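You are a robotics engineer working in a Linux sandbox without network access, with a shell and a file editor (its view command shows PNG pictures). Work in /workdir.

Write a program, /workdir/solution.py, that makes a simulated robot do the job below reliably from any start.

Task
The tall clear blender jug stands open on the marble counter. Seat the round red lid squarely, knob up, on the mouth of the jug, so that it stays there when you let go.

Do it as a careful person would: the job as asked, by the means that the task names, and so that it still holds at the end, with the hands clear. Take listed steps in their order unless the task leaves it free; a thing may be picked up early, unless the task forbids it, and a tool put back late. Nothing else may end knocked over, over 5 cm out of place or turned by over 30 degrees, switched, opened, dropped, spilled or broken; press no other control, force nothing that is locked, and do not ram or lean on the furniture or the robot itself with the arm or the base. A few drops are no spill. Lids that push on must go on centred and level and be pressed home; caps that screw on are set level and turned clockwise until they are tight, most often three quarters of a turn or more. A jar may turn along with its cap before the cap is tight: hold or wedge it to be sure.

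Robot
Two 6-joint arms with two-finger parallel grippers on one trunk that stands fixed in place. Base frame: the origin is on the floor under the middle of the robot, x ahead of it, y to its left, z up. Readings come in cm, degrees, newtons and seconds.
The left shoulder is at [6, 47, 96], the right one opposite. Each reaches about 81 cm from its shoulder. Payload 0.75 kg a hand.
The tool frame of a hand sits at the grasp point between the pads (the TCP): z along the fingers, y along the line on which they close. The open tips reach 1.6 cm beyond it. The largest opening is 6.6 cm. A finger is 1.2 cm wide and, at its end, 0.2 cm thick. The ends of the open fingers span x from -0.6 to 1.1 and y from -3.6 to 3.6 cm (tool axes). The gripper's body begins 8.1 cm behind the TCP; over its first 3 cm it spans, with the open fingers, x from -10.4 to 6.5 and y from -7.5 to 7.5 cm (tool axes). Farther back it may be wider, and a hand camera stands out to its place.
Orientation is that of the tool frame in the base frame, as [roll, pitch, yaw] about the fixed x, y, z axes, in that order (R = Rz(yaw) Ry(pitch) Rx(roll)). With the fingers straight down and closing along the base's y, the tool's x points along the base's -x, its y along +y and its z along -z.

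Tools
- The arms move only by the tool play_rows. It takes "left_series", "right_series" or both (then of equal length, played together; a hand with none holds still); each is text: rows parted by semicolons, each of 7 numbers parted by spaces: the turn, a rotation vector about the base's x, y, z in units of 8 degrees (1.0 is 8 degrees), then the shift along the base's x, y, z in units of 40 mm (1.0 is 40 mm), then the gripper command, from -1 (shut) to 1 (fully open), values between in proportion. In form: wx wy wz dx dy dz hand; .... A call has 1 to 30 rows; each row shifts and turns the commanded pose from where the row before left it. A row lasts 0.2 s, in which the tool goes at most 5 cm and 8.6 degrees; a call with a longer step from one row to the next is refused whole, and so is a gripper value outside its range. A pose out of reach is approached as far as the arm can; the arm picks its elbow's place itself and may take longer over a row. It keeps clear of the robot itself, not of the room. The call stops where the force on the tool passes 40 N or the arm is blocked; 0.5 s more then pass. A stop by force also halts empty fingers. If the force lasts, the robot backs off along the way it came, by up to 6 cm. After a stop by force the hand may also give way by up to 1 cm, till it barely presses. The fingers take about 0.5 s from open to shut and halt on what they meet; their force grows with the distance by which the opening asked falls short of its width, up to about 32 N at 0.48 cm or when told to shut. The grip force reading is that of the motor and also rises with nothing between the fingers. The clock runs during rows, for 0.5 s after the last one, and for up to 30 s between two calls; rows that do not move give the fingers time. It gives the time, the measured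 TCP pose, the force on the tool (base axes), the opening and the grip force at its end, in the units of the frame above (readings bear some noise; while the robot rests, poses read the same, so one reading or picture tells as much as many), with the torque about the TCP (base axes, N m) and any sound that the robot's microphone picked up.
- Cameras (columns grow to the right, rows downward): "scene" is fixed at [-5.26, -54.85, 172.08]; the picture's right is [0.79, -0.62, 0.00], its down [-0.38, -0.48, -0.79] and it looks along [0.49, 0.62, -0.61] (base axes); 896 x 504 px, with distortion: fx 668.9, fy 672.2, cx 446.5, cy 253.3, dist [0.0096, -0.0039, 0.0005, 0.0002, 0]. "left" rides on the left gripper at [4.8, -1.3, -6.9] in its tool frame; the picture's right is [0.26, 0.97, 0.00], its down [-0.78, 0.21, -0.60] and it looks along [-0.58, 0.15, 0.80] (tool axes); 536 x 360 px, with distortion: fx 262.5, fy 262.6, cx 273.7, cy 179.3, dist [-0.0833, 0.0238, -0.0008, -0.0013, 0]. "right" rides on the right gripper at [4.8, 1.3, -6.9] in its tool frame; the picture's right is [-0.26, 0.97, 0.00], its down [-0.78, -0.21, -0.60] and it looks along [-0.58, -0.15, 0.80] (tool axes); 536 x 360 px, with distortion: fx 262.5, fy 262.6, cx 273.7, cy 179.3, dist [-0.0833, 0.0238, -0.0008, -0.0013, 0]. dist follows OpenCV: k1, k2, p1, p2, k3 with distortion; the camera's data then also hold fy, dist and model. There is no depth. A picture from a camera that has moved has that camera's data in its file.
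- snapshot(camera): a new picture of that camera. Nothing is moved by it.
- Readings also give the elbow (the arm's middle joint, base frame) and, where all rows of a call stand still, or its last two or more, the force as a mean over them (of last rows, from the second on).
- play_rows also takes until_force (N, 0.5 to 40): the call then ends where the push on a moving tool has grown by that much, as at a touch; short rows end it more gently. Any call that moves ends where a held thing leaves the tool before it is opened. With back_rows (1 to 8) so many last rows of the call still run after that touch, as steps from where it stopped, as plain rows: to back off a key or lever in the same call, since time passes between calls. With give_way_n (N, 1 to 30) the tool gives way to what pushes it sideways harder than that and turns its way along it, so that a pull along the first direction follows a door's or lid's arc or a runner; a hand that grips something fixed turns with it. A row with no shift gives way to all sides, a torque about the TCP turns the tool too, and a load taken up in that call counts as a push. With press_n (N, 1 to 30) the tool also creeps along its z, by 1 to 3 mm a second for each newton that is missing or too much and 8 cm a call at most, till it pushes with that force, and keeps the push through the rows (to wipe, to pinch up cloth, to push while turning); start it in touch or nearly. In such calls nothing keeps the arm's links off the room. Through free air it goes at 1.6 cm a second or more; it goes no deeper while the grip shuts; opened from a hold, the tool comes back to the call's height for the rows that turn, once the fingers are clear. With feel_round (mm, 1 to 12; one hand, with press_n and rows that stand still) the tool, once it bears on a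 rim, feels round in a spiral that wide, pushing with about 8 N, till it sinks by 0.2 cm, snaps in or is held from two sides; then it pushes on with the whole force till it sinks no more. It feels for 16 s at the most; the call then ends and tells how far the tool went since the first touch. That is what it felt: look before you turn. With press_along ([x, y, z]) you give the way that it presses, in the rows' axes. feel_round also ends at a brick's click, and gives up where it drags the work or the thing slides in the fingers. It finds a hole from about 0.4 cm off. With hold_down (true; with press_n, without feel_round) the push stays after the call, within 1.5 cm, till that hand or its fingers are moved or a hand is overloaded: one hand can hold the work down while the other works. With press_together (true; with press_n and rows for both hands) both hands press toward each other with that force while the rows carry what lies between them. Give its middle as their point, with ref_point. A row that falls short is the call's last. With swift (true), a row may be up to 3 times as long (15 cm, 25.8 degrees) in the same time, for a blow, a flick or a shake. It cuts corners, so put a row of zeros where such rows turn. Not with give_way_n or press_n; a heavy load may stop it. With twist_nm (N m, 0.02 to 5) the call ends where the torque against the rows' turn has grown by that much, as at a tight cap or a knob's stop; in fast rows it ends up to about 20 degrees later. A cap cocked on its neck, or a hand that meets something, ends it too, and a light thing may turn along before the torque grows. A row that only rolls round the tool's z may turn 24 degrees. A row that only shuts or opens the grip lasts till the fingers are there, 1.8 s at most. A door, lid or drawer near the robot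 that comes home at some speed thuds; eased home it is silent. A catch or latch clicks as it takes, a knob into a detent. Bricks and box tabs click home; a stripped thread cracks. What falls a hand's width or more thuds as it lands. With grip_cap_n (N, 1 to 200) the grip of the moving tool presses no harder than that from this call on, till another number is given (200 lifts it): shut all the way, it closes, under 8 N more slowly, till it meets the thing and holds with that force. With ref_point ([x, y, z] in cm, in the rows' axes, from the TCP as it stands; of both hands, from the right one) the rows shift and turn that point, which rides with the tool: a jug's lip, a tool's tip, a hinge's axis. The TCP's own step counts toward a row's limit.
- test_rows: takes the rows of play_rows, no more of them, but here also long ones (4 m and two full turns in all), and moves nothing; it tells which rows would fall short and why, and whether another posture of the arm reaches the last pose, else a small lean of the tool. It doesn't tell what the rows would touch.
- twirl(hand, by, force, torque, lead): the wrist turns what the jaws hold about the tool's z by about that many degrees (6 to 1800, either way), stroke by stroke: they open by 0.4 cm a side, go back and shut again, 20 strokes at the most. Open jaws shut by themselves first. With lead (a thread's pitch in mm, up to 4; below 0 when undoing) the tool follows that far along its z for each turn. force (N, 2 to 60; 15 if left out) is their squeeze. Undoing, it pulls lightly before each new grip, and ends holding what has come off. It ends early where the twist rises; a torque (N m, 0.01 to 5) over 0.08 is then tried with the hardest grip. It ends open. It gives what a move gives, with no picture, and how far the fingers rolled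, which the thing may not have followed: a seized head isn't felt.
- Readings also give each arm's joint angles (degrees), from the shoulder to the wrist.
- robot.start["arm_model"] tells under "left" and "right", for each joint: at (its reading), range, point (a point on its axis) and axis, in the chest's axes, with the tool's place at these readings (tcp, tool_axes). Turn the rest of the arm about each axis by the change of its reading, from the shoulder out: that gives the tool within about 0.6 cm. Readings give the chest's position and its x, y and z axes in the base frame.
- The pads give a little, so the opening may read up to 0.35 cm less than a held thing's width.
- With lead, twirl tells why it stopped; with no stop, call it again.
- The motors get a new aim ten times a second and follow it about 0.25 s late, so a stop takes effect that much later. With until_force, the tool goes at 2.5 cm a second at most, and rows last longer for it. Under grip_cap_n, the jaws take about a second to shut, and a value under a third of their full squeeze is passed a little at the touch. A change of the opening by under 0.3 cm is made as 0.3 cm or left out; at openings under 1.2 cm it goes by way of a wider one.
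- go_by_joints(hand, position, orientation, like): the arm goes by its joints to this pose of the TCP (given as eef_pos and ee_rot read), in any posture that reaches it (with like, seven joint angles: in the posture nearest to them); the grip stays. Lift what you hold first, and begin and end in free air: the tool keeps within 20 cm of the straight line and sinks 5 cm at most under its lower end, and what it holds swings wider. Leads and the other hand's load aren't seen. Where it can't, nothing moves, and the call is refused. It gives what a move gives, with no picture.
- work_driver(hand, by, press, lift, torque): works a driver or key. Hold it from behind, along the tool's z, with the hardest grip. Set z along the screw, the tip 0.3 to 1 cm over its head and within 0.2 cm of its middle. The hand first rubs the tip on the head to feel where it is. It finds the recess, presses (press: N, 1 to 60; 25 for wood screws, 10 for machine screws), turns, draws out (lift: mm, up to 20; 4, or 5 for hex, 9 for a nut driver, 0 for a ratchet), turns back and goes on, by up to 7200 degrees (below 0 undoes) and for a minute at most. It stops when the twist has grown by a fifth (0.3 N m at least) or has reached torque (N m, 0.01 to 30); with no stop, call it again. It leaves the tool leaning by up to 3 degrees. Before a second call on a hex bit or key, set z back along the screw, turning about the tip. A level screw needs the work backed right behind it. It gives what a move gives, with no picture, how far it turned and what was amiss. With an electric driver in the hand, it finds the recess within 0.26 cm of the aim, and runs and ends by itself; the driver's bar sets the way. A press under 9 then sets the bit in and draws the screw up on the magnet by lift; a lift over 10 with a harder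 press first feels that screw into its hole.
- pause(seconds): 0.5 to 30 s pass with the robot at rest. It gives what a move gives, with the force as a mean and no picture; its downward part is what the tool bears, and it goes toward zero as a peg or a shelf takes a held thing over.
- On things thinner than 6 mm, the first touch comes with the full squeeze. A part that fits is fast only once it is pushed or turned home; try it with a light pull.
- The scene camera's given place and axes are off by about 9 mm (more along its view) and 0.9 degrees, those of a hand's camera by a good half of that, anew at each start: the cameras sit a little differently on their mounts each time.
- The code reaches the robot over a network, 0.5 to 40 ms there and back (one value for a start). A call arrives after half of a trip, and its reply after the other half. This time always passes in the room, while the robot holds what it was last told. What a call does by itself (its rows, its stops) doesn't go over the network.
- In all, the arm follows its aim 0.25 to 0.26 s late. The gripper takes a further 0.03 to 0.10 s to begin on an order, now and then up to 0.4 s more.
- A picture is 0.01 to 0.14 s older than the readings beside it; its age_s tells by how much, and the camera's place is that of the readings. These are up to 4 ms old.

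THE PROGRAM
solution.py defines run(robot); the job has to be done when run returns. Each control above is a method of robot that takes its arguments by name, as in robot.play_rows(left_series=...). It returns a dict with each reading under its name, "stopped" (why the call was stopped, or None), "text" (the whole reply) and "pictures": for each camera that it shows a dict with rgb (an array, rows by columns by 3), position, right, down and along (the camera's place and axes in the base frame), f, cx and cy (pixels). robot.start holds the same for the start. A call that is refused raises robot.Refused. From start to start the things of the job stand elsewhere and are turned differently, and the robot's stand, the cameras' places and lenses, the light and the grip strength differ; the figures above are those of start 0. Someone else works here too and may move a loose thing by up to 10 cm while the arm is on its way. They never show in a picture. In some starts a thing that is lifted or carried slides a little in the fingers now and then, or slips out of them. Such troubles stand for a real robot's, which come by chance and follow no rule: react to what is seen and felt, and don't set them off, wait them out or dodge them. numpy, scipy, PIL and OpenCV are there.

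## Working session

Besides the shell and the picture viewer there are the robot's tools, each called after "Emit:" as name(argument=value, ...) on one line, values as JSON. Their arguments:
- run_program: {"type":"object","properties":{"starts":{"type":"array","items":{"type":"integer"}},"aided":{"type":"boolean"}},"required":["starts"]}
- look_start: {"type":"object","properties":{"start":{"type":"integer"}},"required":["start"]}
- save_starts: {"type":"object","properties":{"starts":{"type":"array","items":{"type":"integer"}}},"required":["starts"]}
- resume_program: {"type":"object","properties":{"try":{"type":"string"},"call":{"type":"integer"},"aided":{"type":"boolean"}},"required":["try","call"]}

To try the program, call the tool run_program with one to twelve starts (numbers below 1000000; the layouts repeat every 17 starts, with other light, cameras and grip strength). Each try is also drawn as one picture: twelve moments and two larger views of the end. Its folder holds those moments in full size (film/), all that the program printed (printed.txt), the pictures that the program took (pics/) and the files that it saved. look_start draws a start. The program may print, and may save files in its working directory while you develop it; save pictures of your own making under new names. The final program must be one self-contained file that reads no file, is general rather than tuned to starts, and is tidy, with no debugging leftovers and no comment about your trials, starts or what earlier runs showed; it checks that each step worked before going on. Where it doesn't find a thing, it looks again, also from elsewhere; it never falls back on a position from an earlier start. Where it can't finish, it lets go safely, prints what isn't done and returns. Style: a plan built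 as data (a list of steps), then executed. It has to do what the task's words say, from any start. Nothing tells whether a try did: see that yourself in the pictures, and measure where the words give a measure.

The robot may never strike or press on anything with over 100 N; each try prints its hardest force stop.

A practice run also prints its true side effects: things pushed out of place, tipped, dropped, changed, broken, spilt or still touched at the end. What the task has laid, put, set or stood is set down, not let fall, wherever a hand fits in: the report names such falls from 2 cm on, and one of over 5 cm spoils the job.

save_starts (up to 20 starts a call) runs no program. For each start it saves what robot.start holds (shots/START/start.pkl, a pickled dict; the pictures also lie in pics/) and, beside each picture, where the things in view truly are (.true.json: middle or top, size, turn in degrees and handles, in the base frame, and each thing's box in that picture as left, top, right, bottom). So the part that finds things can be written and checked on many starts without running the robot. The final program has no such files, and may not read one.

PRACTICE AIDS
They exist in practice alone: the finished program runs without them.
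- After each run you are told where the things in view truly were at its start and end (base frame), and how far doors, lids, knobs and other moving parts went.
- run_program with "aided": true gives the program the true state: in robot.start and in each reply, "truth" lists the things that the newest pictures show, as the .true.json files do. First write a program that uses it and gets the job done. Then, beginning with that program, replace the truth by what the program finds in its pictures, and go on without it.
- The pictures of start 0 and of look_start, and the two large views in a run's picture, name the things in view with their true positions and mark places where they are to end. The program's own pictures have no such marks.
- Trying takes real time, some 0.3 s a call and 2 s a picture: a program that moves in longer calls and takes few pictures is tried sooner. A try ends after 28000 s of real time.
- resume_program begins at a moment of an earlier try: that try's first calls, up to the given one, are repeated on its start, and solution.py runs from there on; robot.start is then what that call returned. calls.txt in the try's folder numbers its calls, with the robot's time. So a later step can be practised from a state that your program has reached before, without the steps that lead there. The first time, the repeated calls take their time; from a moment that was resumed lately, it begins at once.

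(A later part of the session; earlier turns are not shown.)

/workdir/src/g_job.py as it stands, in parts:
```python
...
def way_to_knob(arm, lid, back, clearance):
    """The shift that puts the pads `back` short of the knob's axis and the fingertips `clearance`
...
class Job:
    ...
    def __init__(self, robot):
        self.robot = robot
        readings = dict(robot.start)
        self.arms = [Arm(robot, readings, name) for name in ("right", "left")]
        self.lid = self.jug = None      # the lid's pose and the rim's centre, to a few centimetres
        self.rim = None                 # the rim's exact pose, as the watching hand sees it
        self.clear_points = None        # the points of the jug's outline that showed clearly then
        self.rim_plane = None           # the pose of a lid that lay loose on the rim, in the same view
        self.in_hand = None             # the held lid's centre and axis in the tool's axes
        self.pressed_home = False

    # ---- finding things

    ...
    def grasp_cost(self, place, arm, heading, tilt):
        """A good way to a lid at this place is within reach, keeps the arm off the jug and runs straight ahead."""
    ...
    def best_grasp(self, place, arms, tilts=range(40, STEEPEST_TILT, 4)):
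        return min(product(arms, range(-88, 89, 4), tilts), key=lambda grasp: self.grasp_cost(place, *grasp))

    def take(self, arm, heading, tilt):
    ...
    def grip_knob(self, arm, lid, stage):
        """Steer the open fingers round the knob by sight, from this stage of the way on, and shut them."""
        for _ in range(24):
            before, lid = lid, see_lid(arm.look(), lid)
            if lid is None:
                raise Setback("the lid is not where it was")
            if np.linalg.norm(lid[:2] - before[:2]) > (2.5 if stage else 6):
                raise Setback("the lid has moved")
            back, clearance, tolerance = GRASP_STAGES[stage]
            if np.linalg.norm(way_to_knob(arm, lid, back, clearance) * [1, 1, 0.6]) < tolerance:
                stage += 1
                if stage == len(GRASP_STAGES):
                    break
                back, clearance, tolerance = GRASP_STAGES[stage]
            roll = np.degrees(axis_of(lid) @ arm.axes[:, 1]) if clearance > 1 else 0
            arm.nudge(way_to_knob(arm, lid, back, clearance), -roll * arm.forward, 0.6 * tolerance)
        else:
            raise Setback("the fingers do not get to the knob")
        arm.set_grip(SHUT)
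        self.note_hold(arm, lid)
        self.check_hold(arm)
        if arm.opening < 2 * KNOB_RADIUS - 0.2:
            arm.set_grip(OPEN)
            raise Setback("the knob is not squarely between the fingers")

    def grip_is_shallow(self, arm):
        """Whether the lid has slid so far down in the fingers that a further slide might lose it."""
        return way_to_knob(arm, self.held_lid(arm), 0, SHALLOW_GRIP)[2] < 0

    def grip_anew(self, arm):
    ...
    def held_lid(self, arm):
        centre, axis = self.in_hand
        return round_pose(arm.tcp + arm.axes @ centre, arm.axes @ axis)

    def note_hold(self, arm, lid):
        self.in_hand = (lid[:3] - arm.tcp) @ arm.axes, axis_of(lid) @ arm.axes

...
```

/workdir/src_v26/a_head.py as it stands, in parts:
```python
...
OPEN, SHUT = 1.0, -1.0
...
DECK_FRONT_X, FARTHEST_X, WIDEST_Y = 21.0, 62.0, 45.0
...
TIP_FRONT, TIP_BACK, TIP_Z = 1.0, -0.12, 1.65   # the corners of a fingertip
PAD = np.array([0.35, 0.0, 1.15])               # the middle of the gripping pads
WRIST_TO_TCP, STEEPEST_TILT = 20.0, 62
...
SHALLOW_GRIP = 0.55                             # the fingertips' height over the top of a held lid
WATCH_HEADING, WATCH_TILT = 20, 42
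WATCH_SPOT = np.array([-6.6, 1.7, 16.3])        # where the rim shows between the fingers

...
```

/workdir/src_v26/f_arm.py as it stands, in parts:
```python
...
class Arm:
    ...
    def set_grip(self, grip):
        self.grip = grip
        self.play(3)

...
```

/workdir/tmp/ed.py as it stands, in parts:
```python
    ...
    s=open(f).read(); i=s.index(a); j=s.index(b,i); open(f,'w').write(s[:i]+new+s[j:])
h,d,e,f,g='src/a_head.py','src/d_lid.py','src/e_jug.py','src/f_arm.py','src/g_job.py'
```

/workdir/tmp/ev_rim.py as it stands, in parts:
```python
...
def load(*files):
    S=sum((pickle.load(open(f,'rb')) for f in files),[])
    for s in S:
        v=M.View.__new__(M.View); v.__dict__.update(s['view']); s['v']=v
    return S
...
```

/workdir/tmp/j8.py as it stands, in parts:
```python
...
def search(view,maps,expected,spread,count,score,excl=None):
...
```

View /workdir/runs/026_start28/film.png

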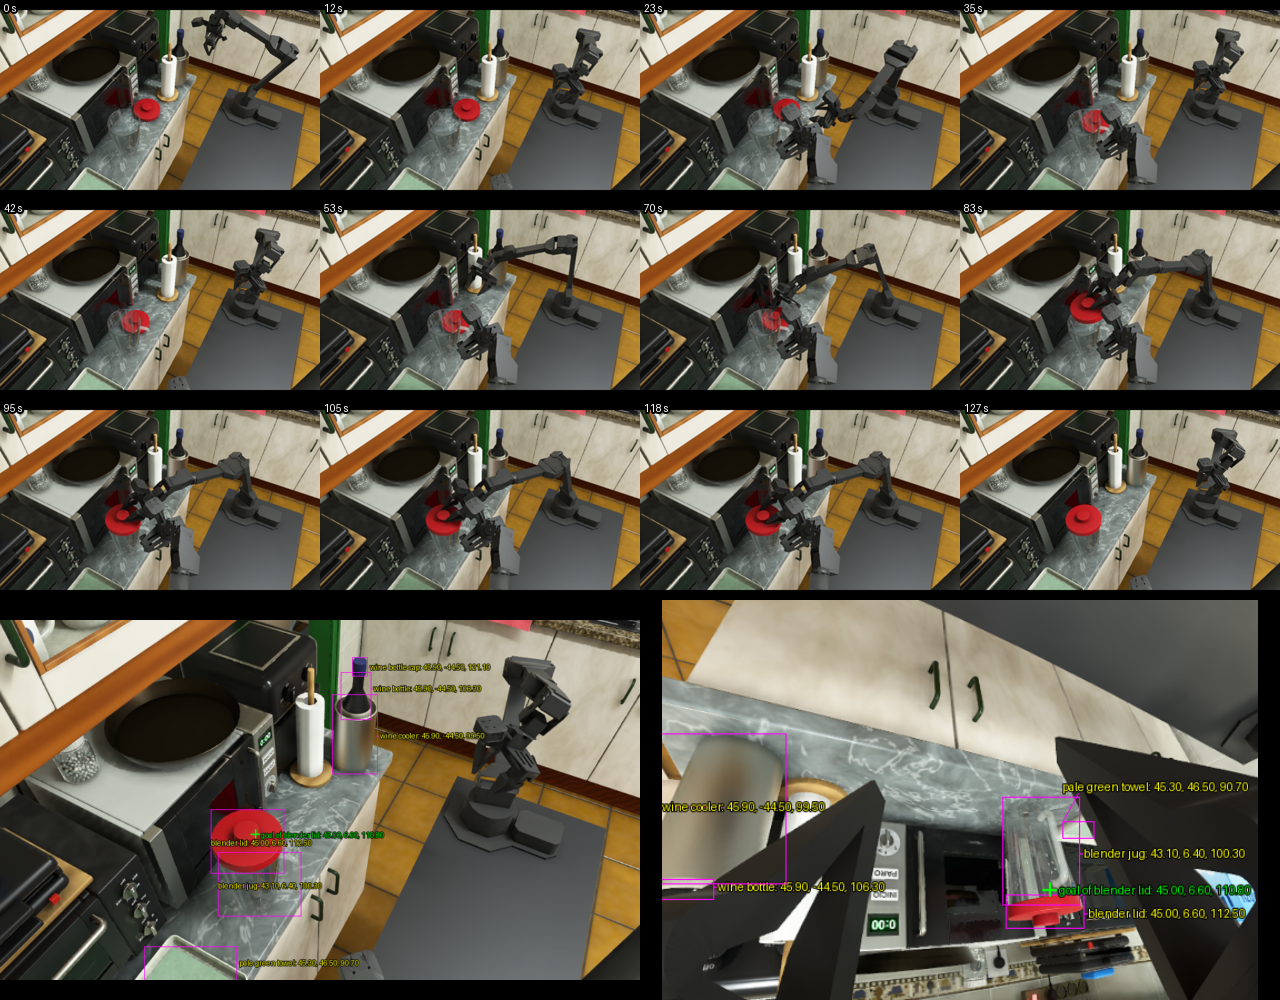

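View /workdir/runs/026_start32/film.png

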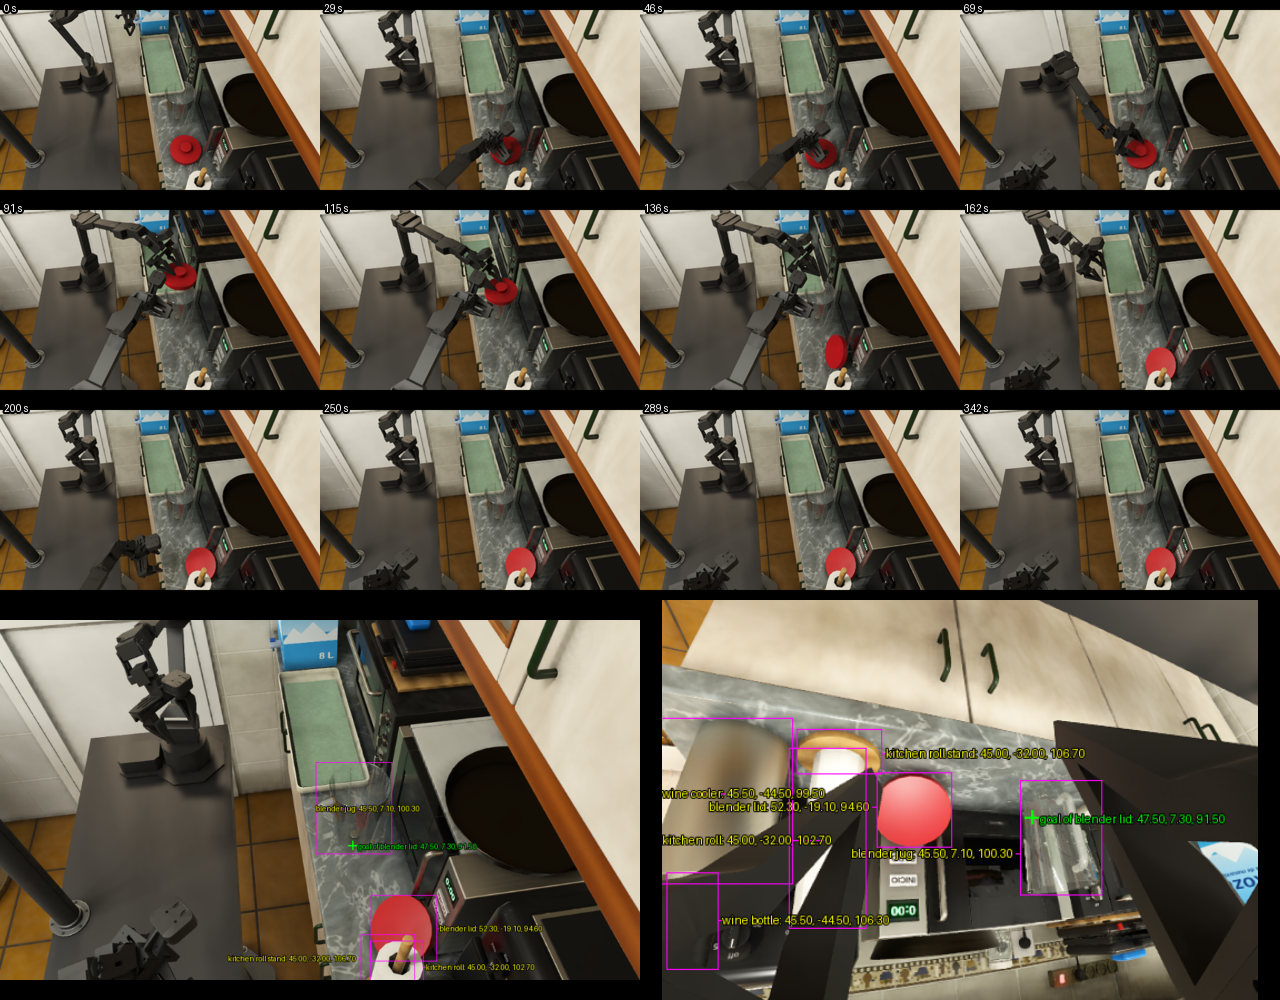

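```bash
cd /workdir && awk '/STEP hold_over_jug/{f=1} f' runs/026_start32/trace.txt | cut -c1-250 | head -90
```

```text
STEP hold_over_jug left
STEP lift left [[47.0, 8.9, 116.5]] [-43.0]
    #86 88.3 l by [ 0.34 16.42  2.36] at [46.03, 10.02, 121.63] p59.6 F [13.5, -13.8, 9.9] J [74, 0, 42] op 4.46   
  snap 25 #87 check_hold left lid [ 46.9   8.7 119.9] 3 jug [47.54  7.3 ] 0
HOLD op 4.46 miss [ 0.88  0.01 -0.2 ] axis [-63.2  -0.3]
STEP watch_jug right
    #88 91.5 r by [26.11 24.34  4.82] at [36.95, -3.87, 117.7] p41.6 F [-11.0, -14.5, -11.9] J [64, 0, 64] op 6.55   
  snap 26 #89 find_rim right lid [ 46.9   8.8 119.9] 3 jug [47.54  7.3 ] 0
JUGSCORE 0.63 [ 4.7280e+01  7.6600e+00  1.1095e+02  3.0000e-02 -5.0000e-02]
RIM [ 47.06   7.64 111.  ] [ 1.4 -2.1]
STEP seat left right
  snap 27 #90 seat right lid [ 46.9   8.8 119.9] 3 jug [47.54  7.3 ] 0
OVER [-0.66  1.64  7.44] true [-0.64  1.5   7.4 ] turn [-0.5 -3.1 -0.1]
    #91 96.3 l by [ 0.44 -1.6  -3.9 ] at [46.37, 9.06, 118.31] p62.7 F [10.8, -8.4, 7.8] J [83, -3, 31] op 4.46   
    #92 97.1 l by [ 0.06 -0.33 -0.36] at [46.27, 8.86, 118.36] p63.2 F [8.3, -5.9, 7.2] J [83, -4, 30] op 4.46   
    #93 97.8 l by [ 0.12 -0.21 -0.39] at [46.23, 8.73, 118.29] p63.5 F [6.0, -3.8, 6.5] J [83, -4, 29] op 4.46   
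    #94 98.5 l by [ 0.15 -0.13 -0.35] at [46.27, 8.68, 118.26] p63.9 F [2.9, -1.9, 6.9] J [83, -5, 29] op 4.46   
    #95 99.2 l by [ 0.12 -0.1  -0.33] at [46.29, 8.7, 118.13] p64.0 F [2.8, -1.3, 6.5] J [84, -5, 28] op 4.46   
    #96 100.0 l by [ 0.11 -0.11 -0.25] at [46.34, 8.59, 118.05] p64.2 F [1.5, 0.8, 6.8] J [84, -5, 28] op 4.46   
  snap 28 #97 seat right lid [ 47.4   7.2 116.5] 2 jug [47.54  7.3 ] 0
OVER [-0.12 -0.2   3.94] true [-0.14 -0.1   4.  ] turn [1.4 1.1 0. ]
    #98 101.2 l by [ 0.14  0.07 -0.2 ] at [46.35, 8.61, 117.24] p62.4 F [-11.2, 10.6, -9.5] J [84, -5, 29] op 4.46   
    #99 101.9 l by [0.11 0.04 0.32] at [46.44, 8.62, 117.54] p62.4 F [-11.8, 10.7, -9.8] J [83, -4, 30] op 4.46   
  snap 29 #100 seat right lid [ 47.4   7.3 115.9] 0 jug [47.54  7.3 ] 0
OVER [-0.06 -0.06  3.36] true [-0.14 -0.    3.4 ] turn [ 0.2 -0.1 -0. ]
    #101 103.1 l by [ 0.06  0.04 -1.36] at [46.53, 8.56, 116.72] p62.5 F [-0.6, 0.7, 4.7] J [84, -4, 28] op 4.46   
    #102 103.8 l by [-0.02  0.06 -0.32] at [46.55, 8.59, 116.35] p62.2 F [1.4, -0.8, 6.6] J [85, -4, 28] op 4.46   
    #103 104.5 l by [-0.03  0.04 -0.1 ] at [46.59, 8.64, 116.12] p62.0 F [1.3, -3.3, 7.2] J [85, -4, 28] op 4.46   
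  snap 30 #104 seat right lid [ 47.6   7.3 114.5] 1 jug [47.54  7.3 ] 0
OVER [0.11 0.05 1.9 ] true [ 0.06 -0.    2.  ] turn [-0.3 -0.1  0. ]
    #105 106.0 l by [-0.08 -0.04 -0.2 ] at [46.62, 8.68, 115.89] p62.0 F [3.2, -2.2, 7.1] J [86, -5, 27] op 4.46   
    #106 106.7 l by [-0.1  -0.06 -0.2 ] at [46.64, 8.65, 115.78] p62.1 F [2.1, -0.9, 7.0] J [86, -5, 27] op 4.46   
    #107 107.6 l by [-0.11 -0.04 -0.2 ] at [46.48, 8.58, 115.27] p61.8 F [4.1, -2.6, 7.3] J [87, -5, 27] op 4.39   
    #108 108.4 l by [-0.    0.01 -0.2 ] at [46.45, 8.55, 115.09] p61.8 F [5.2, -4.2, 6.8] J [87, -5, 26] op 4.39   
    #109 109.1 l by [ 0.02  0.03 -0.2 ] at [46.47, 8.55, 114.91] p61.8 F [5.7, -3.0, 6.8] J [87, -6, 26] op 4.39   
    #110 109.8 l by [ 0.01  0.03 -0.2 ] at [46.45, 8.53, 114.72] p62.0 F [3.4, -5.2, 6.5] J [88, -6, 25] op 4.39   
    #111 110.5 l by [ 0.02  0.04 -0.2 ] at [46.46, 8.52, 114.66] p62.1 F [4.2, -4.2, 6.4] J [88, -6, 25] op 4.39   
    #112 111.3 l by [ 0.01  0.05 -0.2 ] at [46.45, 8.54, 114.35] p62.0 F [3.5, -5.3, 7.2] J [88, -6, 24] op 4.39   
    #113 112.2 l by [ 0.    0.   -0.35] at [46.46, 8.56, 114.28] p62.1 F [4.1, -6.3, 9.0] J [89, -5, 24] op 4.36   
    #114 113.1 l by [-0.01 -0.02 -0.35] at [46.47, 8.56, 114.27] p62.2 F [8.2, -6.9, 12.4] J [89, -6, 24] op 4.36   
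    #115 114.0 l by [-0.02 -0.02 -0.35] at [46.46, 8.58, 114.28] p62.2 F [1.8, -1.4, 3.0] J [89, -6, 24] op 4.36   
    #116 115.0 l by [-0.01 -0.04 -0.35] at [46.41, 8.58, 114.28] p62.0 F [0.7, -1.9, 4.1] J [89, -5, 24] op 4.36   
    #117 115.9 l by [ 0.04 -0.04 -0.35] at [46.41, 8.63, 114.3] p61.8 F [3.0, -1.7, 9.6] J [89, -5, 25] op 4.36   
    #118 116.8 l by [ 0.04 -0.09 -0.35] at [46.38, 8.65, 114.31] p61.6 F [0.1, 2.4, 7.1] J [88, -6, 25] op 4.36   
    #119 117.7 l by [ 0.07 -0.11 -0.35] at [46.37, 8.62, 114.31] p61.6 F [3.8, -5.4, 15.9] J [88, -5, 25] op 4.36   
    #120 118.7 l by [ 0.08 -0.08 -0.35] at [46.49, 8.58, 114.28] p62.0 F [-0.4, 3.6, 13.2] J [89, -5, 24] op 4.36   
    #121 119.6 l by [-0.04 -0.04 -0.35] at [46.48, 8.57, 114.28] p62.0 F [-6.1, 7.3, 10.4] J [89, -6, 24] op 4.36   
    #122 120.5 l by [-0.03 -0.03 -0.35] at [46.47, 8.57, 114.28] p62.0 F [-3.8, 7.3, 12.0] J [89, -6, 24] op 4.36   
    #123 121.4 l by [-0.02 -0.03 -0.35] at [46.46, 8.58, 114.27] p61.9 F [-3.7, 1.9, 17.1] J [88, -6, 25] op 4.36   
    #124 122.3 l by [-0.01 -0.04 -0.35] at [46.46, 8.59, 114.27] p61.9 F [5.0, -2.8, 26.6] J [89, -5, 25] op 4.36   
    #125 123.3 l by [-0.01 -0.05 -0.35] at [46.46, 8.59, 114.26] p61.8 F [4.7, -3.5, 26.1] J [89, -5, 24] op 4.36   
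    #126 124.2 l by [-0.01 -0.05 -0.35] at [46.45, 8.58, 114.25] p61.9 F [0.3, 1.3, 23.2] J [89, -6, 24] op 4.36   
    #127 125.1 l by [ 0.   -0.04 -0.35] at [46.45, 8.58, 114.25] p61.9 F [3.2, -0.3, 28.4] J [89, -6, 24] op 4.36   
    #128 126.0 l by [ 0.   -0.04 -0.35] at [46.44, 8.59, 114.23] p61.8 F [-5.3, 6.8, 20.6] J [89, -5, 24] op 4.36   
    #129 127.0 l by [ 0.01 -0.05 -0.35] at [46.44, 8.58, 114.23] p61.8 F [-1.3, 2.8, 31.2] J [89, -5, 24] op 4.36   
    #130 127.9 l by [ 0.01 -0.04 -0.35] at [46.45, 8.55, 114.2] p61.8 F [-2.3, 5.3, 29.6] J [89, -5, 24] op 4.36   
    #131 128.8 l by [ 0.   -0.01 -0.35] at [46.45, 8.53, 114.2] p61.9 F [0.0, 2.2, 36.1] J [89, -6, 24] op 4.36   
    #132 129.8 l by [ 0.    0.01 -0.35] at [46.45, 8.52, 114.16] p61.9 F [-0.6, -0.1, 37.6] J [89, -5, 24] op 4.36   
    #133 130.7 l by [ 0.    0.02 -0.35] at [46.44, 8.52, 114.1] p61.9 F [-2.2, 2.4, 34.2] J [89, -6, 24] op 4.36   
    #134 131.6 l by [ 0.01  0.02 -0.35] at [46.42, 8.6, 113.99] p61.7 F [-3.9, 4.9, 33.9] J [89, -6, 24] op 4.39   
    #135 133.0 l by [ 0.03 -0.06 -0.35] at [46.42, 8.55, 113.96] p61.8 F [-4.1, 3.4, -4.7] J [89, -5, 24] op 4.39  STOP stopped in row 2 (left hand): the force on the tool passed its limit at 40 N (the readings are from after the stop); the commanded
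  snap 31 #136 gauge_rim_plane right lid [ 47.7   6.9 112.5] 0 jug [47.44  7.3 ] 0
MOUTH [ 0.36 -0.32 -0.08 -0.    0.  ]
  snap 32 #137 check_hold left lid [ 47.7   6.9 112.5] 0 jug [47.44  7.3 ] 0
HOLD op 4.39 miss [ 1.36 -0.04  0.05] axis [-62.8   1.3]
STEP lift left [[48.0, 7.0, 116.5]]
    #138 135.6 l by [0.   0.   6.39] at [46.29, 8.65, 120.72] p62.2 F [2.0, -3.1, 4.3] J [76, -3, 36] op 0.0  STOP stopped in row 4 (left hand): the held thing left the tool; the commanded pose is now the measured one HEARD thud
SETBACK in lift the left arm stopped in row 4 (left hand): the held thing left the tool; the commanded pose is now the measured one
SETBACK in seat the left arm stopped in row 4 (left hand): the held thing left the tool; the commanded pose is now the measured one
STEP clear_hands
STEP let_go right
    #139 136.7 r by [0. 0. 0.] at [37.17, -3.67, 117.68] p41.3 F [-3.2, -5.3, -6.0] J [63, 0, 64] op 6.55   
    #140 137.8 r by [0. 0. 4.] at [37.07, -3.97, 122.08] p41.8 F [-12.0, -16.8, -16.7] J [50, 0, 74] op 6.55   
    #141 139.8 r by [-5.38 -7.22  0.  ] at [32.2, -10.28, 121.19] p40.4 F [10.9, 13.3, 12.1] J [74, -1, 69] op 6.55   
    #142 140.5 r by [0. 0. 0.] at [32.15, -10.36, 121.22] p40.4 F [11.1, 12.8, 11.8] J [74, -1, 69] op 6.55   
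    #143 143.0 r by [-21.15 -17.64  -9.22] at [10.33, -28.42, 113.41] p26.8 F [0.4, 9.1, 7.7] J [114, -23, 93] op 6.55   
STEP let_go left
    #144 144.5 l by [0. 0. 0.] at [46.28, 8.67, 120.66] p62.1 F [-0.6, 0.5, -1.1] J [76, -3, 36] op 6.59   
    #145 145.7 l by [0. 0. 4.] at [46.29, 8.78, 124.99] p62.6 F [-12.2, 10.8, -13.4] J [66, -3, 45] op 6.59   
    #146 147.6 l by [-6.73  5.98  0.  ] at [40.01, 14.3, 124.4] p61.3 F [10.8, -9.0, 10.3] J [85, -4, 43] op 6.59   
    #147 148.3 l by [0. 0. 0.] at [39.98, 14.3, 124.34] p61.3 F [10.5, -9.6, 10.9] J [85, -4, 43] op 6.59   
    #148 151.2 l by [-28.98  13.7  -12.34] at [10.53, 28.13, 113.33] p27.0 F [1.4, -9.0, 6.8] J [114, -23, 93] op 6.59   
  snap 33 #149 survey scene lid [ 52.3 -19.1  94.6] 139 jug [47.44  7.3 ] 0
JUGSCORE 0.56 [ 48.59   9.58 110.97   0.     0.  ]
    #150 156.5 r by [ 7.78 14.58 13.7 ] at [17.82, -14.17, 126.69] p41.8 F [-0.8, -12.0, -14.7] J [69, -37, 97] op 6.55   
  snap 34 #151 survey right lid [ 52.3 -19.1  94.6] 139 jug [47.44  7.3 ] 0
    #152 158.6 r by [ -6.82 -13.83 -14.69] at [11.51, -27.89, 112.42] p25.1 F [0.3, 8.0, 8.2] J [115, -20, 90] op 6.55   
SURVEY [ 49.9 -18.6  90. ] [ 48.7  10.  110.5]
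STEP watch_jug left
    #153 161.6 l by [ 22.83 -14.48   5.01] at [32.83, 14.27, 117.65] p41.4 F [-6.3, 10.8, -7.2] J [85, -27, 70] op 6.59   
```

```bash
cd /workdir && python3 tmp/sum3.py 'runs/023_*' 'runs/024_*' 'runs/025_*' | cut -c1-420; cat runs/026_start32/calls.txt | sed -n 125,160p | cut -c1-200
```

```text
023_start11 | take r 0 62: 0.1 0.1 0.1 0.1 seat 0.1 0.2 o o o SNAP(true -0.34 0.16; J4 52; Fz 16.2)
023_start13 | take r 0 40: 0.2 0.1 SLIP(z 98.19) SB<set_on_deck the right arm stopped in row 7 (right hand): the held thin>
023_start16 | take r 0 60: SB<take the lid has moved> | take r 0 60: 0.2 0.2 SLIP(z 98.0) SB<hold_over the right arm stopped in row 2 (right hand): the held thing > | take r 0 60: 0.2 0.2 0.2 SLIP(z 100.24) SB<hold_over the right arm stopped in row 2 (right hand): the held thing > | take r 0 60: 0.1 0.1 0.1 0.1 seat 0.1 0.2 o o o 40N FAILEDPRESS(true 0.34 -0.23; plane yes) 0.0 0.1 1.1 1.1 o o o SNAP(true -0.16 -0.13;
023_start4 | take r 0 60: 0.2 0.2 0.2 0.2 seat 0.4 0.5 o o o o SNAP(true -0.25 -0.07; J4 64; Fz 19.0)
023_start6 | take r 0 40: 0.4 0.4 SLIP(z 98.23) SB<set_on_deck the right arm stopped in row 6 (right hand): the held thin> | take r 0 40: 0.2 SLIP(z 97.54) SB<hold_over the right arm stopped in row 3 (right hand): the held thing > | take r 0 52: 0.2 0.2 0.2 0.2 seat 0.9 0.9 o o o 40N FAILEDPRESS(true 0.73 -0.21; plane yes) 1.3 REGRIP 0.2 0.2 0.2 0.6 o o o SNAP(true -0.27 -0.01; J4 55; Fz 26.1)
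023_start7 | take r 20 62: 0.2 0.2 0.3 0.3 seat 0.3 0.3 o o o 40N FAILEDPRESS(true 0.45 -0.30; plane yes) 0.2 0.2 0.2 0.3 o o o o SNAP(true 0.05 -0.03; J4 44; Fz 12.8)
024_start0 | take r 0 40: 0.5 0.5 0.5 | take l -16 62: SB<take the lid has moved> | take r 0 40: 0.2 0.2 0.2 | take l -16 62: 0.1 0.1 0.1 0.1 0.1 0.0 0.1 0.1 seat 0.1 0.4 o o o 40N FAILEDPRESS(true 0.17 0.26; plane yes) 0.2 0.3 0.3 SB<seat the jug has moved> 0.2 1.1 1.5 | take l -62 44: 0.3 0.3 0.3 0.7 seat 0.8 1.6 o SLIP(z 120.81) SB<seat the left arm stopped in row 1 (left hand): the held thing left th> | take l -4
024_start14 | take l -8 62: SB<take the lid has moved> | take l 0 62: 0.5 0.5 0.5 0.4 0.4 0.4 0.4 0.4 seat 0.4 0.4 o o o o o 40N FAILEDPRESS(true -0.37 -0.09; plane yes) 0.4 0.4 0.4 0.4 o o o SNAP(true 0.13 0.01; J4 88; Fz 23.9)
024_start2 | take l -16 62: 0.1 0.1 SLIP(z 98.78) SB<hold_over the left arm stopped in row 4 (left hand): the held thing le> | take l -16 62: 0.3 0.3 0.2 0.3 1.1 1.1 1.4 1.4 REGRIP 0.1 0.1 0.1 seat 0.0 0.1 o o o o 40N FAILEDPRESS(true 0.10 0.45; plane yes) -0.2 -0.1 0.4 0.3 o o o o SNAP(true 0.00 0.15; J4 98; Fz 15.2)
024_start5 | take l -20 62: 0.2 0.2 0.1 0.1 0.1 0.1 0.1 0.1 seat 0.2 0.2 o o o o SNAP(true -0.05 -0.10; J4 86; Fz 16.6)
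024_start8 | take l -36 62: 0.2 0.2 0.2 0.2 0.1 0.2 0.2 0.2 seat 0.3 0.2 o o o o SNAP(true 0.03 0.06; J4 84; Fz 16.4)
024_start9 | take l -16 62: 0.5 0.5 0.5 0.5 0.5 SLIP(z 120.1) SB<survey the lid is nowhere in sight>
025_start1 | take r 0 62: 0.1 0.1 0.1 0.1 SLIP(z 107.0) SB<lift the right arm stopped in row 1 (right hand): the held thing left > | take r 0 62: 0.0 0.1 0.0 SLIP(z 106.44) SB<lift the right arm stopped in row 5 (right hand): the held thing left > | take r 0 62: 0.1 0.1 SLIP(z 98.32) SB<lift the right arm stopped in row 2 (right hand): the held thing left > | take r 0 62: -0.0 -0.0 0.0 0.2 0.3 0.3 over 0.3 seat o o o
025_start10 | take r 4 52: 0.1 0.1 0.1 0.1 0.1 0.1 over 0.1 seat o o o SNAP(true -0.03 0.22; J4 50; Fz 31.4)
025_start12 | take r 0 62: SB<take the lid has moved> | take r 0 62: 0.1 0.1 0.1 0.1 0.1 0.1 over 0.1 seat o o o o FAILEDPRESS(true -0.17 0.05; plane yes) 0.3 0.3 o o o o SNAP(true 0.03 -0.05; J4 58; Fz 7.6)
025_start13 | take r 0 62: SB<take the lid has moved> | take r 0 62: 0.0 0.0 0.1 0.1 0.0 0.2 over 0.2 seat o o o o SNAP(true 0.13 0.01; J4 61; Fz 22.6)
025_start17 | take r 0 40: SB<take the lid has moved> | take r 0 40: 0.1 0.1 0.2 | take l -16 62: 0.1 0.1 0.1 SLIP(z 101.06) SB<lift the left arm stopped in row 1 (left hand): the held thing left th> | take l -12 62: 0.1 0.1 0.1 0.1 0.1 0.1 over 0.1 seat o o o o SNAP(true 0.17 0.16; J4 94; Fz 10.9)
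025_start26 | take l -16 62: 0.1 0.1 0.2 0.1 0.1 0.1 over 0.2 seat o o o SNAP(true 0.14 0.16; J4 100; Fz 4.1)
125 123.3 s play_rows
126 124.2 s play_rows
127 125.1 s play_rows
128 126.0 s play_rows
129 127.0 s play_rows
130 127.9 s play_rows
131 128.8 s play_rows
132 129.8 s play_rows
133 130.7 s play_rows
134 131.6 s play_rows
135 133.0 s play_rows
136 133.0 s snapshot
137 133.4 s snapshot
138 135.6 s play_rows
139 136.7 s play_rows
140 137.8 s play_rows
141 139.8 s play_rows
142 140.5 s play_rows
143 143.0 s play_rows
144 144.5 s play_rows
145 145.7 s play_rows
146 147.6 s play_rows
147 148.3 s play_rows
148 151.2 s play_rows
149 151.2 s snapshot
150 156.5 s play_rows
151 156.5 s snapshot
152 158.6 s play_rows
153 161.6 s play_rows
154 161.6 s snapshot
155 167.2 s play_rows
156 169.5 s play_rows
157 169.5 s snapshot
158 171.6 s play_rows
159 172.7 s play_rows
160 173.4 s play_rows
```

```bash
cd /workdir; for d in runs/024_* runs/025_* runs/026_*; do echo -n "${d#runs/}: "; grep -E "^HOLD|held thing left.*HEARD|^STEP grip_anew|^STEP take|HEARD snap" $d/trace.txt | python3 -c "
import sys,re
o=[];last=None
for l in sys.stdin:
    if l.startswith('HOLD'):
        m=[float(x) for x in re.search(r'miss \[(.*?)\]',l).group(1).split()]; op=float(l.split()[2])
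        cur=(op,m[0],-m[2])
        if last is None or max(abs(a-b) for a,b in zip(cur,last))>0.15: o.append('(%.2f f%.1f d%.1f)'%cur); last=cur
        else: o.append('.')
    elif 'take' in l: o.append('|'); last=None
    elif 'anew' in l: o.append('RE'); last=None
    elif 'snap' in l: o.append('SNAP')
    else: o.append('SLIP')
print(''.join(o))
"; done
```

```text
024_start0: |(4.61 f-0.1 d0.5)..||(4.64 f-0.2 d0.2)..|(4.64 f-0.1 d0.1)....(4.64 f0.1 d0.0)...(4.58 f0.0 d0.4)(4.61 f-0.1 d0.2)...(4.54 f-0.1 d1.1)(4.54 f-0.1 d1.5)|(4.61 f-0.2 d0.3)..(4.58 f-0.1 d0.7).(4.54 f0.0 d1.6)|(4.61 f-0.1 d0.2)(4.61 f-0.1 d0.4)...(4.54 f-0.1 d1.0).|(4.64 f-0.1 d0.2)....(4.54 f0.2 d1.4)SNAP
024_start14: ||(4.59 f-0.0 d0.5).............SNAP
024_start2: |(4.62 f0.1 d0.1).|(4.61 f0.1 d0.3)...(4.54 f0.2 d1.1).(4.54 f0.3 d1.4).RE(4.61 f0.2 d0.1)....(4.61 f0.2 d-0.2).(4.59 f0.1 d0.4).SNAP
024_start5: |(4.62 f0.0 d0.2).........SNAP
024_start8: |(4.60 f0.1 d0.2)..(4.60 f0.3 d0.2).(4.60 f0.6 d0.2)...(4.60 f0.4 d0.2)SNAP
024_start9: |(4.59 f0.1 d0.5)....SLIP
025_start1: |(4.64 f0.1 d0.1)...SLIP|(4.65 f0.1 d0.0)..SLIP|(4.64 f0.0 d0.1).|(4.65 f-0.1 d-0.0)..(4.62 f-0.1 d0.2)(4.62 f0.4 d0.3)..SNAP
025_start10: |(4.65 f-0.2 d0.1)......SNAP
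025_start12: ||(4.64 f0.0 d0.1).(4.64 f-0.2 d0.1)....(4.64 f-0.5 d0.3).SNAP
025_start13: ||(4.65 f0.1 d0.0)....(4.62 f-0.4 d0.2)(4.62 f-0.7 d0.2)SNAP
025_start17: ||(4.62 f-0.1 d0.1)..|(4.62 f0.3 d0.1).(3.64 f0.3 d0.1)|(4.66 f0.3 d0.1)......SNAP
025_start26: |(4.62 f-0.0 d0.1)......SNAP
026_start20: |(4.65 f0.1 d-0.1).(4.65 f0.4 d-0.1)....SNAP
026_start21: ||(4.61 f0.2 d0.1).....(4.57 f0.2 d0.7)RE(4.61 f0.3 d-0.0).SNAP
026_start22: |(4.64 f0.4 d-0.0)..(4.57 f0.6 d0.7).RE(4.62 f-0.1 d-0.0)..(4.61 f-0.1 d0.5).(4.56 f-0.1 d1.2)RE(4.62 f0.0 d-0.0).SNAP
026_start23: |(4.62 f0.1 d-0.0)(4.62 f0.2 d-0.1)...(4.56 f0.4 d1.0).RE(4.59 f-0.0 d0.1)..(4.59 f0.1 d0.3)SNAP
026_start24: ||(4.64 f-0.1 d0.1)..|(4.61 f0.1 d0.4)...(4.61 f-0.1 d0.4)...SNAP
026_start28: ||(4.62 f0.1 d0.1)......SNAP
026_start32: |(4.64 f-0.2 d0.1)..|(4.61 f0.3 d0.1).(4.61 f0.5 d0.0)..(4.61 f0.7 d0.1)(4.46 f0.9 d0.2)(4.39 f1.4 d-0.1)SLIP|||||||
026_start33: ||(4.65 f0.1 d0.0)..(4.65 f-0.1 d0.0)..(4.62 f-0.0 d0.5)SNAP
```

```bash
cd /workdir && awk '/STEP take left/{f=1} f' runs/026_start32/trace.txt | cut -c1-200 | head -48
```

```text
STEP take left -28 62
    #39 55.3 l by [ 20.03 -31.85 -10.4 ] at [30.9, -3.47, 101.45] p61.4 F [-4.4, 14.2, -0.3] J [93, -71, 44] op 6.59   
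  snap 11 #40 take left lid [ 45.2 -11.2  92. ] 0 jug [47.54  7.3 ] 0
    #41 56.5 l by [ 3.08 -1.    0.04] at [34.16, -4.49, 101.58] p61.5 F [-4.8, 15.4, -1.2] J [88, -69, 41] op 6.59   
  snap 12 #42 take left lid [ 45.2 -11.2  92. ] 0 jug [47.54  7.3 ] 0
    #43 58.7 l by [ 6.93 -3.65 -4.49] at [41.16, -8.2, 96.96] p61.5 F [-6.0, 12.5, 3.1] J [73, -68, 35] op 6.59   
  snap 13 #44 take left lid [ 45.2 -11.2  92. ] 0 jug [47.54  7.3 ] 0
    #45 60.4 l by [ 3.8  -2.31 -2.  ] at [44.77, -10.43, 94.83] p61.3 F [-9.2, 19.1, 3.1] J [60, -62, 35] op 6.59   
    #46 61.1 l by [ 0.12 -0.05  0.08] at [44.92, -10.58, 94.88] p61.5 F [-10.1, 17.6, 2.1] J [60, -62, 35] op 6.59   
  snap 14 #47 take left lid [ 45.2 -11.2  92. ] 0 jug [47.54  7.3 ] 0
    #48 61.9 l by [-0.12  0.18  0.02] at [44.95, -10.56, 94.88] p61.5 F [-4.0, 6.3, 2.1] J [60, -62, 35] op 6.59   
    #49 62.6 l by [-0.12  0.14  0.02] at [44.93, -10.42, 94.58] p61.4 F [4.2, -11.2, 2.6] J [60, -63, 35] op 6.59   
    #50 63.4 l by [-0.11  0.06  0.2 ] at [44.9, -10.37, 94.36] p61.2 F [5.5, -12.7, 0.5] J [61, -63, 35] op 6.59   
    #51 64.1 l by [-0.09  0.03  0.33] at [44.86, -10.33, 94.26] p61.0 F [6.8, -14.3, -2.6] J [61, -63, 35] op 6.59   
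    #52 64.8 l by [-0.07  0.01  0.39] at [44.72, -10.32, 94.12] p60.7 F [8.7, -15.4, -3.6] J [61, -62, 35] op 6.59   
    #53 65.5 l by [ 0.02 -0.    0.48] at [44.66, -10.21, 93.95] p60.0 F [2.0, -2.2, -6.0] J [61, -61, 35] op 6.59   
  snap 15 #54 take left lid [ 45.2 -11.2  92. ] 0 jug [47.54  7.3 ] 0
    #55 66.4 l by [ 0.14 -0.17  1.04] at [44.58, -10.51, 94.42] p59.6 F [-0.1, 2.3, -7.9] J [60, -59, 35] op 6.59   
    #56 67.1 l by [0.13 0.08 0.34] at [44.74, -10.44, 94.65] p59.5 F [1.6, -3.3, -8.3] J [59, -58, 35] op 6.59   
    #57 67.8 l by [0.03 0.03 0.2 ] at [44.77, -10.43, 94.77] p59.4 F [0.7, -0.1, -8.9] J [59, -58, 35] op 6.59   
    #58 68.5 l by [0.02 0.03 0.13] at [44.8, -10.42, 94.9] p59.4 F [-0.7, 0.3, -8.8] J [59, -57, 35] op 6.59   
  snap 16 #59 take left lid [ 45.2 -11.2  92. ] 0 jug [47.54  7.3 ] 0
    #60 69.3 l by [-0.02  0.06 -1.02] at [44.92, -10.39, 95.01] p60.1 F [9.0, -22.3, -2.7] J [59, -59, 35] op 6.59   
    #61 70.1 l by [-0.08  0.02 -0.68] at [44.9, -10.3, 94.62] p60.3 F [9.3, -20.8, -2.1] J [60, -60, 35] op 6.59   
    #62 70.8 l by [-0.07 -0.04 -0.45] at [44.87, -10.27, 94.48] p60.5 F [6.7, -17.0, -1.4] J [61, -61, 34] op 6.59   
    #63 71.5 l by [-0.05 -0.05 -0.36] at [44.88, -10.24, 94.43] p60.7 F [6.7, -15.9, 0.2] J [61, -62, 34] op 6.59   
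    #64 72.2 l by [-0.06 -0.07 -0.33] at [44.88, -10.26, 94.43] p60.9 F [6.4, -13.8, 1.8] J [61, -63, 34] op 6.59   
    #65 73.0 l by [-0.06 -0.06 -0.33] at [44.86, -10.31, 94.47] p61.2 F [2.5, -2.3, 1.7] J [61, -63, 34] op 6.59   
  snap 17 #66 take left lid [ 45.2 -11.2  92. ] 0 jug [47.54  7.3 ] 0
    #67 73.8 l by [-0.08 -0.   -0.35] at [44.87, -10.36, 94.52] p61.5 F [3.0, -8.5, 3.9] J [61, -64, 34] op 6.59   
    #68 74.5 l by [-0.07  0.03 -0.33] at [44.77, -10.29, 94.22] p61.5 F [3.0, -7.6, 2.7] J [62, -65, 34] op 6.59   
    #69 75.2 l by [-0.01 -0.01 -0.15] at [44.67, -10.36, 94.2] p61.6 F [0.7, -1.4, 4.4] J [62, -65, 34] op 6.59   
    #70 75.9 l by [ 0.05  0.03 -0.14] at [44.66, -10.4, 94.22] p61.7 F [0.6, -3.4, 4.2] J [62, -65, 33] op 6.59   
    #71 76.7 l by [ 0.05  0.05 -0.15] at [44.65, -10.39, 94.11] p61.8 F [1.8, -6.0, 4.8] J [62, -66, 33] op 6.59   
    #72 77.4 l by [ 0.06  0.05 -0.09] at [44.61, -10.39, 93.97] p61.8 F [0.4, -6.4, 4.0] J [63, -66, 33] op 6.59   
  snap 18 #73 take left lid [ 45.2 -11.2  92. ] 0 jug [47.54  7.3 ] 0
    #74 78.8 l by [0. 0. 0.] at [44.62, -10.37, 93.94] p61.7 F [-0.6, 0.2, 2.7] J [63, -66, 33] op 4.61   
  snap 19 #75 check_hold left lid [ 45.2 -11.3  92. ] 0 jug [47.54  7.3 ] 0
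HOLD op 4.61 miss [ 0.28 -0.03 -0.05] axis [-61.3  -3. ]
STEP lift left [[45.6, -11.0, 95.0]]
    #76 80.0 l by [0. 0. 5.] at [44.61, -10.31, 95.24] p59.2 F [1.1, 1.0, -8.7] J [59, -57, 36] op 4.61   
  snap 20 #77 check_hold left lid [ 45.1 -11.2  93.3] 2 jug [47.54  7.3 ] 0
HOLD op 4.61 miss [ 0.36 -0.05 -0.04] axis [-60.6  -3. ]
STEP lift left [[45.1, -11.6, 94.0], [45.1, -11.6, 103.0], [45.1, -11.6, 110.5]] [-18.8, -29.2, -56.3]
    #78 81.2 l by [-0.59 -0.99  2.77] at [44.13, -11.26, 101.25] p61.5 F [-11.2, 27.9, -3.9] J [41, -54, 53] op 4.61   
  snap 21 #79 check_hold left lid [ 44.8 -12.   99.3] 1 jug [47.54  7.3 ] 0
HOLD op 4.61 miss [ 0.47  0.02 -0.03] axis [-60.7  -2.7]
    #80 82.4 l by [-0.25  0.3   5.69] at [43.89, -11.52, 104.2] p59.7 F [9.8, -24.9, 1.1] J [42, -44, 48] op 4.61   
```

```bash
cd /workdir && cat tmp/ed.py && python3 - <<'EOF'
import re
def sub(path,a,b):
    s=open(path).read(); assert s.count(a)==1,(a,s.count(a)); open(path,'w').write(s.replace(a,b))
h,g='src/a_head.py','src/g_job.py'
sub(h,'PAD = np.array([0.35, 0.0, 1.15])               # the middle','PAD = np.array([0.45, 0.0, 0.85])               # the middle')
sub(h,'WATCH_HEADING, WATCH_TILT = 20, 42\n','WIDEST_HEADING = 44                             # more from the side, an arm sweeps what stands on the counter\nWATCH_HEADING, WATCH_TILT = 20, 42\n')
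sub(g,'''        return min(product(arms, range(-88, 89, 4), tilts), key=lambda grasp: self.grasp_cost(place, *grasp))
''','''        widest = WIDEST_HEADING if place[0] > DECK_FRONT_X else 2 * WIDEST_HEADING
        grasps = product(arms, range(-widest, widest + 1, 4), tilts)
        return min(grasps, key=lambda grasp: self.grasp_cost(place, *grasp))
''')
sub(g,'''        self.pressed_home = False

    # ---- finding''','''        self.knob_width = None          # the fingers' opening when they last took the knob
        self.pressed_home = False

    # ---- finding''')
sub(g,'''        arm.set_grip(SHUT)
        self.note_hold(arm, lid)
''','''        arm.set_grip(SHUT)
        self.knob_width = arm.opening
        self.note_hold(arm, lid)
''')
sub(g,'''        """Whether the lid has slid so far down in the fingers that a further slide might lose it."""
        return way_to_knob(arm, self.held_lid(arm), 0, SHALLOW_GRIP)[2] < 0
''','''        """Whether the lid has slid so far down or out of the fingers that a further slide might lose it."""
        return way_to_knob(arm, self.held_lid(arm), 0, SHALLOW_GRIP)[2] < 0 or arm.opening < self.knob_width - 0.1
''')
EOF
./mk.sh dbg.py; cat tmp/t_plan.py; python3 tmp/t_plan.py | cut -c1-250
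```

```text
def sub(f,a,b):
    s=open(f).read(); assert s.count(a)==1,(f,a,s.count(a)); open(f,'w').write(s.replace(a,b))
def between(f,a,b,new):
    s=open(f).read(); i=s.index(a); j=s.index(b,i); open(f,'w').write(s[:i]+new+s[j:])
h,d,e,f,g='src/a_head.py','src/d_lid.py','src/e_jug.py','src/f_arm.py','src/g_job.py'
import sys; sys.path.insert(0,'tmp')
from replay import *
import json
class R: pass
for s in range(17):
    r=R(); r.start=pickle.load(open(f'shots/{s}/start.pkl','rb'))
    T=json.load(open(glob.glob(f'shots/{s}/pics/*scene*.true.json')[0])); T=T if isinstance(T,list) else T.get('things',T)
    D={t['name']:t for t in T}; job=M.Job(r)
    job.jug=tjug(D); job.lid=M.round_pose([*D['blender lid']['centre'][:2],90.0])
    near,far=job.near_and_far()
    o=[]
    for p,f,*a in job.plan()[:-7]:
        o.append(f.__name__+'('+' '.join(x.name[0] if isinstance(x,M.Arm) else str(np.round(x).astype(int)) for x in a)+')')
    print(s,'near %.1f far %.1f'%(M.stretch_to_lid(near,job.jug+3.5*M.UP),M.stretch_to_lid(far,job.spot_by_jug(near.side)+20.5*M.UP)),' '.join(o))
0 near 63.5 far 57.0 rest(l) take(r 0 40) put_down(r [46 -7 90]) rest(r) take(l -12 62) raise_lid(l -1)
1 near 59.0 far 63.0 take(r 0 62) raise_lid(r -1)
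2 near 63.9 far 55.3 rest(l) take(l -20 62) raise_lid(l -1)
3 near 58.7 far 64.8 take(r 0 62) raise_lid(r -1)
4 near 56.3 far 62.9 take(r 0 58) raise_lid(r -1)
5 near 61.2 far 58.9 rest(l) take(l -28 62) raise_lid(l -1)
6 near 54.5 far 60.4 take(r 0 52) raise_lid(r -1)
7 near 59.3 far 58.6 take(r 24 62) raise_lid(r -1)
8 near 63.7 far 58.9 rest(l) take(r 0 40) put_down(r [48 -9 90]) rest(r) take(l -24 62) raise_lid(l -1)
9 near 66.1 far 53.3 rest(l) take(l -24 62) raise_lid(l -1)
10 near 56.1 far 50.9 take(r 4 56) raise_lid(r -1)
11 near 57.9 far 59.2 take(r 0 62) raise_lid(r -1)
12 near 58.1 far 55.7 take(r 0 62) raise_lid(r -1)
13 near 57.9 far 58.6 take(r 0 62) raise_lid(r -1)
14 near 64.0 far 56.1 rest(l) take(l -12 62) raise_lid(l -1)
15 near 59.7 far 59.9 take(r 4 62) raise_lid(r -1)
16 near 58.4 far 58.6 take(r 0 62) raise_lid(r -1)
```

```bash
cd /workdir && for d in runs/0[12]*_start*; do [ -f $d/trace.txt ] && python3 - $d <<'EOF'
import sys,re,numpy as np
d=sys.argv[1]; last=None; took=False
for l in open(d+'/trace.txt'):
    if l.startswith('HOLD'): break
    m=re.search(r'snap \d+ .* lid \[(.*?)\] \S+ jug \[(.*?)\]',l)
    if m:
        p=np.array([float(x) for x in m.group(1).split()]); j=np.array([float(x) for x in m.group(2).split()])
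        if last is not None and np.linalg.norm(p-last)>2: print(d[5:],last[:2],'->',p[:2],'move',(p-last)[:2].round(1),'jug',j,'dist %.1f'%np.linalg.norm(p[:2]-j))
        last=p
EOF
done 2>/dev/null; python3 - <<'EOF'
import pickle,numpy as np
s=pickle.load(open('/workdir/shots/0/start.pkl','rb'))
m=s['arm_model']['right']
for k,v in m.items(): print(k,np.round(np.array(v,float),1).tolist())
EOF
```

```text
013_start20 [ 49.5 -14.4] -> [ 54.1 -20.9] move [ 4.6 -6.5] jug [50.95  3.  ] dist 24.1
015_start10 [36.3 -9.2] -> [37.9 -2.3] move [1.6 6.9] jug [32.93 11.18] dist 14.4
016_start1 [ 50.2 -14.4] -> [ 49.2 -19.6] move [-1.  -5.2] jug [49.75  4.5 ] dist 24.1
016_start2 [47. -8.] -> [48.8 -2.5] move [1.8 5.5] jug [47.4  13.55] dist 16.1
016_start4 [ 44.3 -14. ] -> [ 50.2 -14.6] move [ 5.9 -0.6] jug [46.85  2.87] dist 17.8
019_start5 [ 45.3 -10.9] -> [ 49.1 -18.2] move [ 3.8 -7.3] jug [48.15  9.1 ] dist 27.3
020_start14 [43.1 -7.5] -> [ 48.9 -12.3] move [ 5.8 -4.8] jug [48.24 13.1 ] dist 25.4
023_start16 [ 44.2 -10.6] -> [ 43.1 -16. ] move [-1.1 -5.4] jug [44.96  7.33] dist 23.4
024_start14 [43.1 -7.5] -> [49.5 -2.5] move [6.4 5. ] jug [48.24 13.1 ] dist 15.7
025_start12 [ 42.3 -17. ] -> [ 46.9 -22.5] move [ 4.6 -5.5] jug [41.57  9.25] dist 32.2
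025_start17 [ 51.  -15.4] -> [ 55.2 -11.8] move [4.2 3.6] jug [48.63 12.04] dist 24.7
026_start21 [ 44.3 -14. ] -> [48.8 -9.8] move [4.5 4.2] jug [46.85  2.87] dist 12.8
026_start24 [48.6 -7.3] -> [ 49.1 -16.6] move [ 0.5 -9.3] jug [45.95  8.  ] dist 24.8
026_start28 [ 48.9 -16.4] -> [49.7 -7.1] move [0.8 9.3] jug [45.04  6.64] dist 14.5
026_start33 [ 44.2 -10.6] -> [47.7 -5.3] move [3.5 5.3] jug [44.96  7.33] dist 12.9
at [0.0, -19.2, 0.0, 90.7, -0.1, 108.9, 0.2]
range [[-175.0, 175.0], [-104.0, 70.0], [0.0, 0.0], [2.0, 178.0], [-175.0, 175.0], [-105.0, 126.0], [-175.0, 175.0]]
point [[6.0, -47.0, -4.8], [6.0, -47.0, 0.0], [6.0, -47.0, 0.0], [1.7, -47.0, 30.3], [20.7, -47.0, 36.6], [30.2, -47.0, 39.8], [30.1, -47.0, 29.4]]
axis [[0.0, 0.0, 1.0], [-0.0, 1.0, 0.0], [0.0, 0.0, 0.0], [-0.0, 1.0, 0.0], [0.9, 0.0, 0.3], [0.0, 1.0, -0.0], [-0.0, -0.0, -1.0]]
slides [0.0, 0.0, 0.0, 0.0, 0.0, 0.0, 0.0]
tcp [30.1, -47.0, 19.8]
tool_axes [[-1.0, 0.0, 0.0], [0.0, 1.0, -0.0], [-0.0, -0.0, -1.0]]
```

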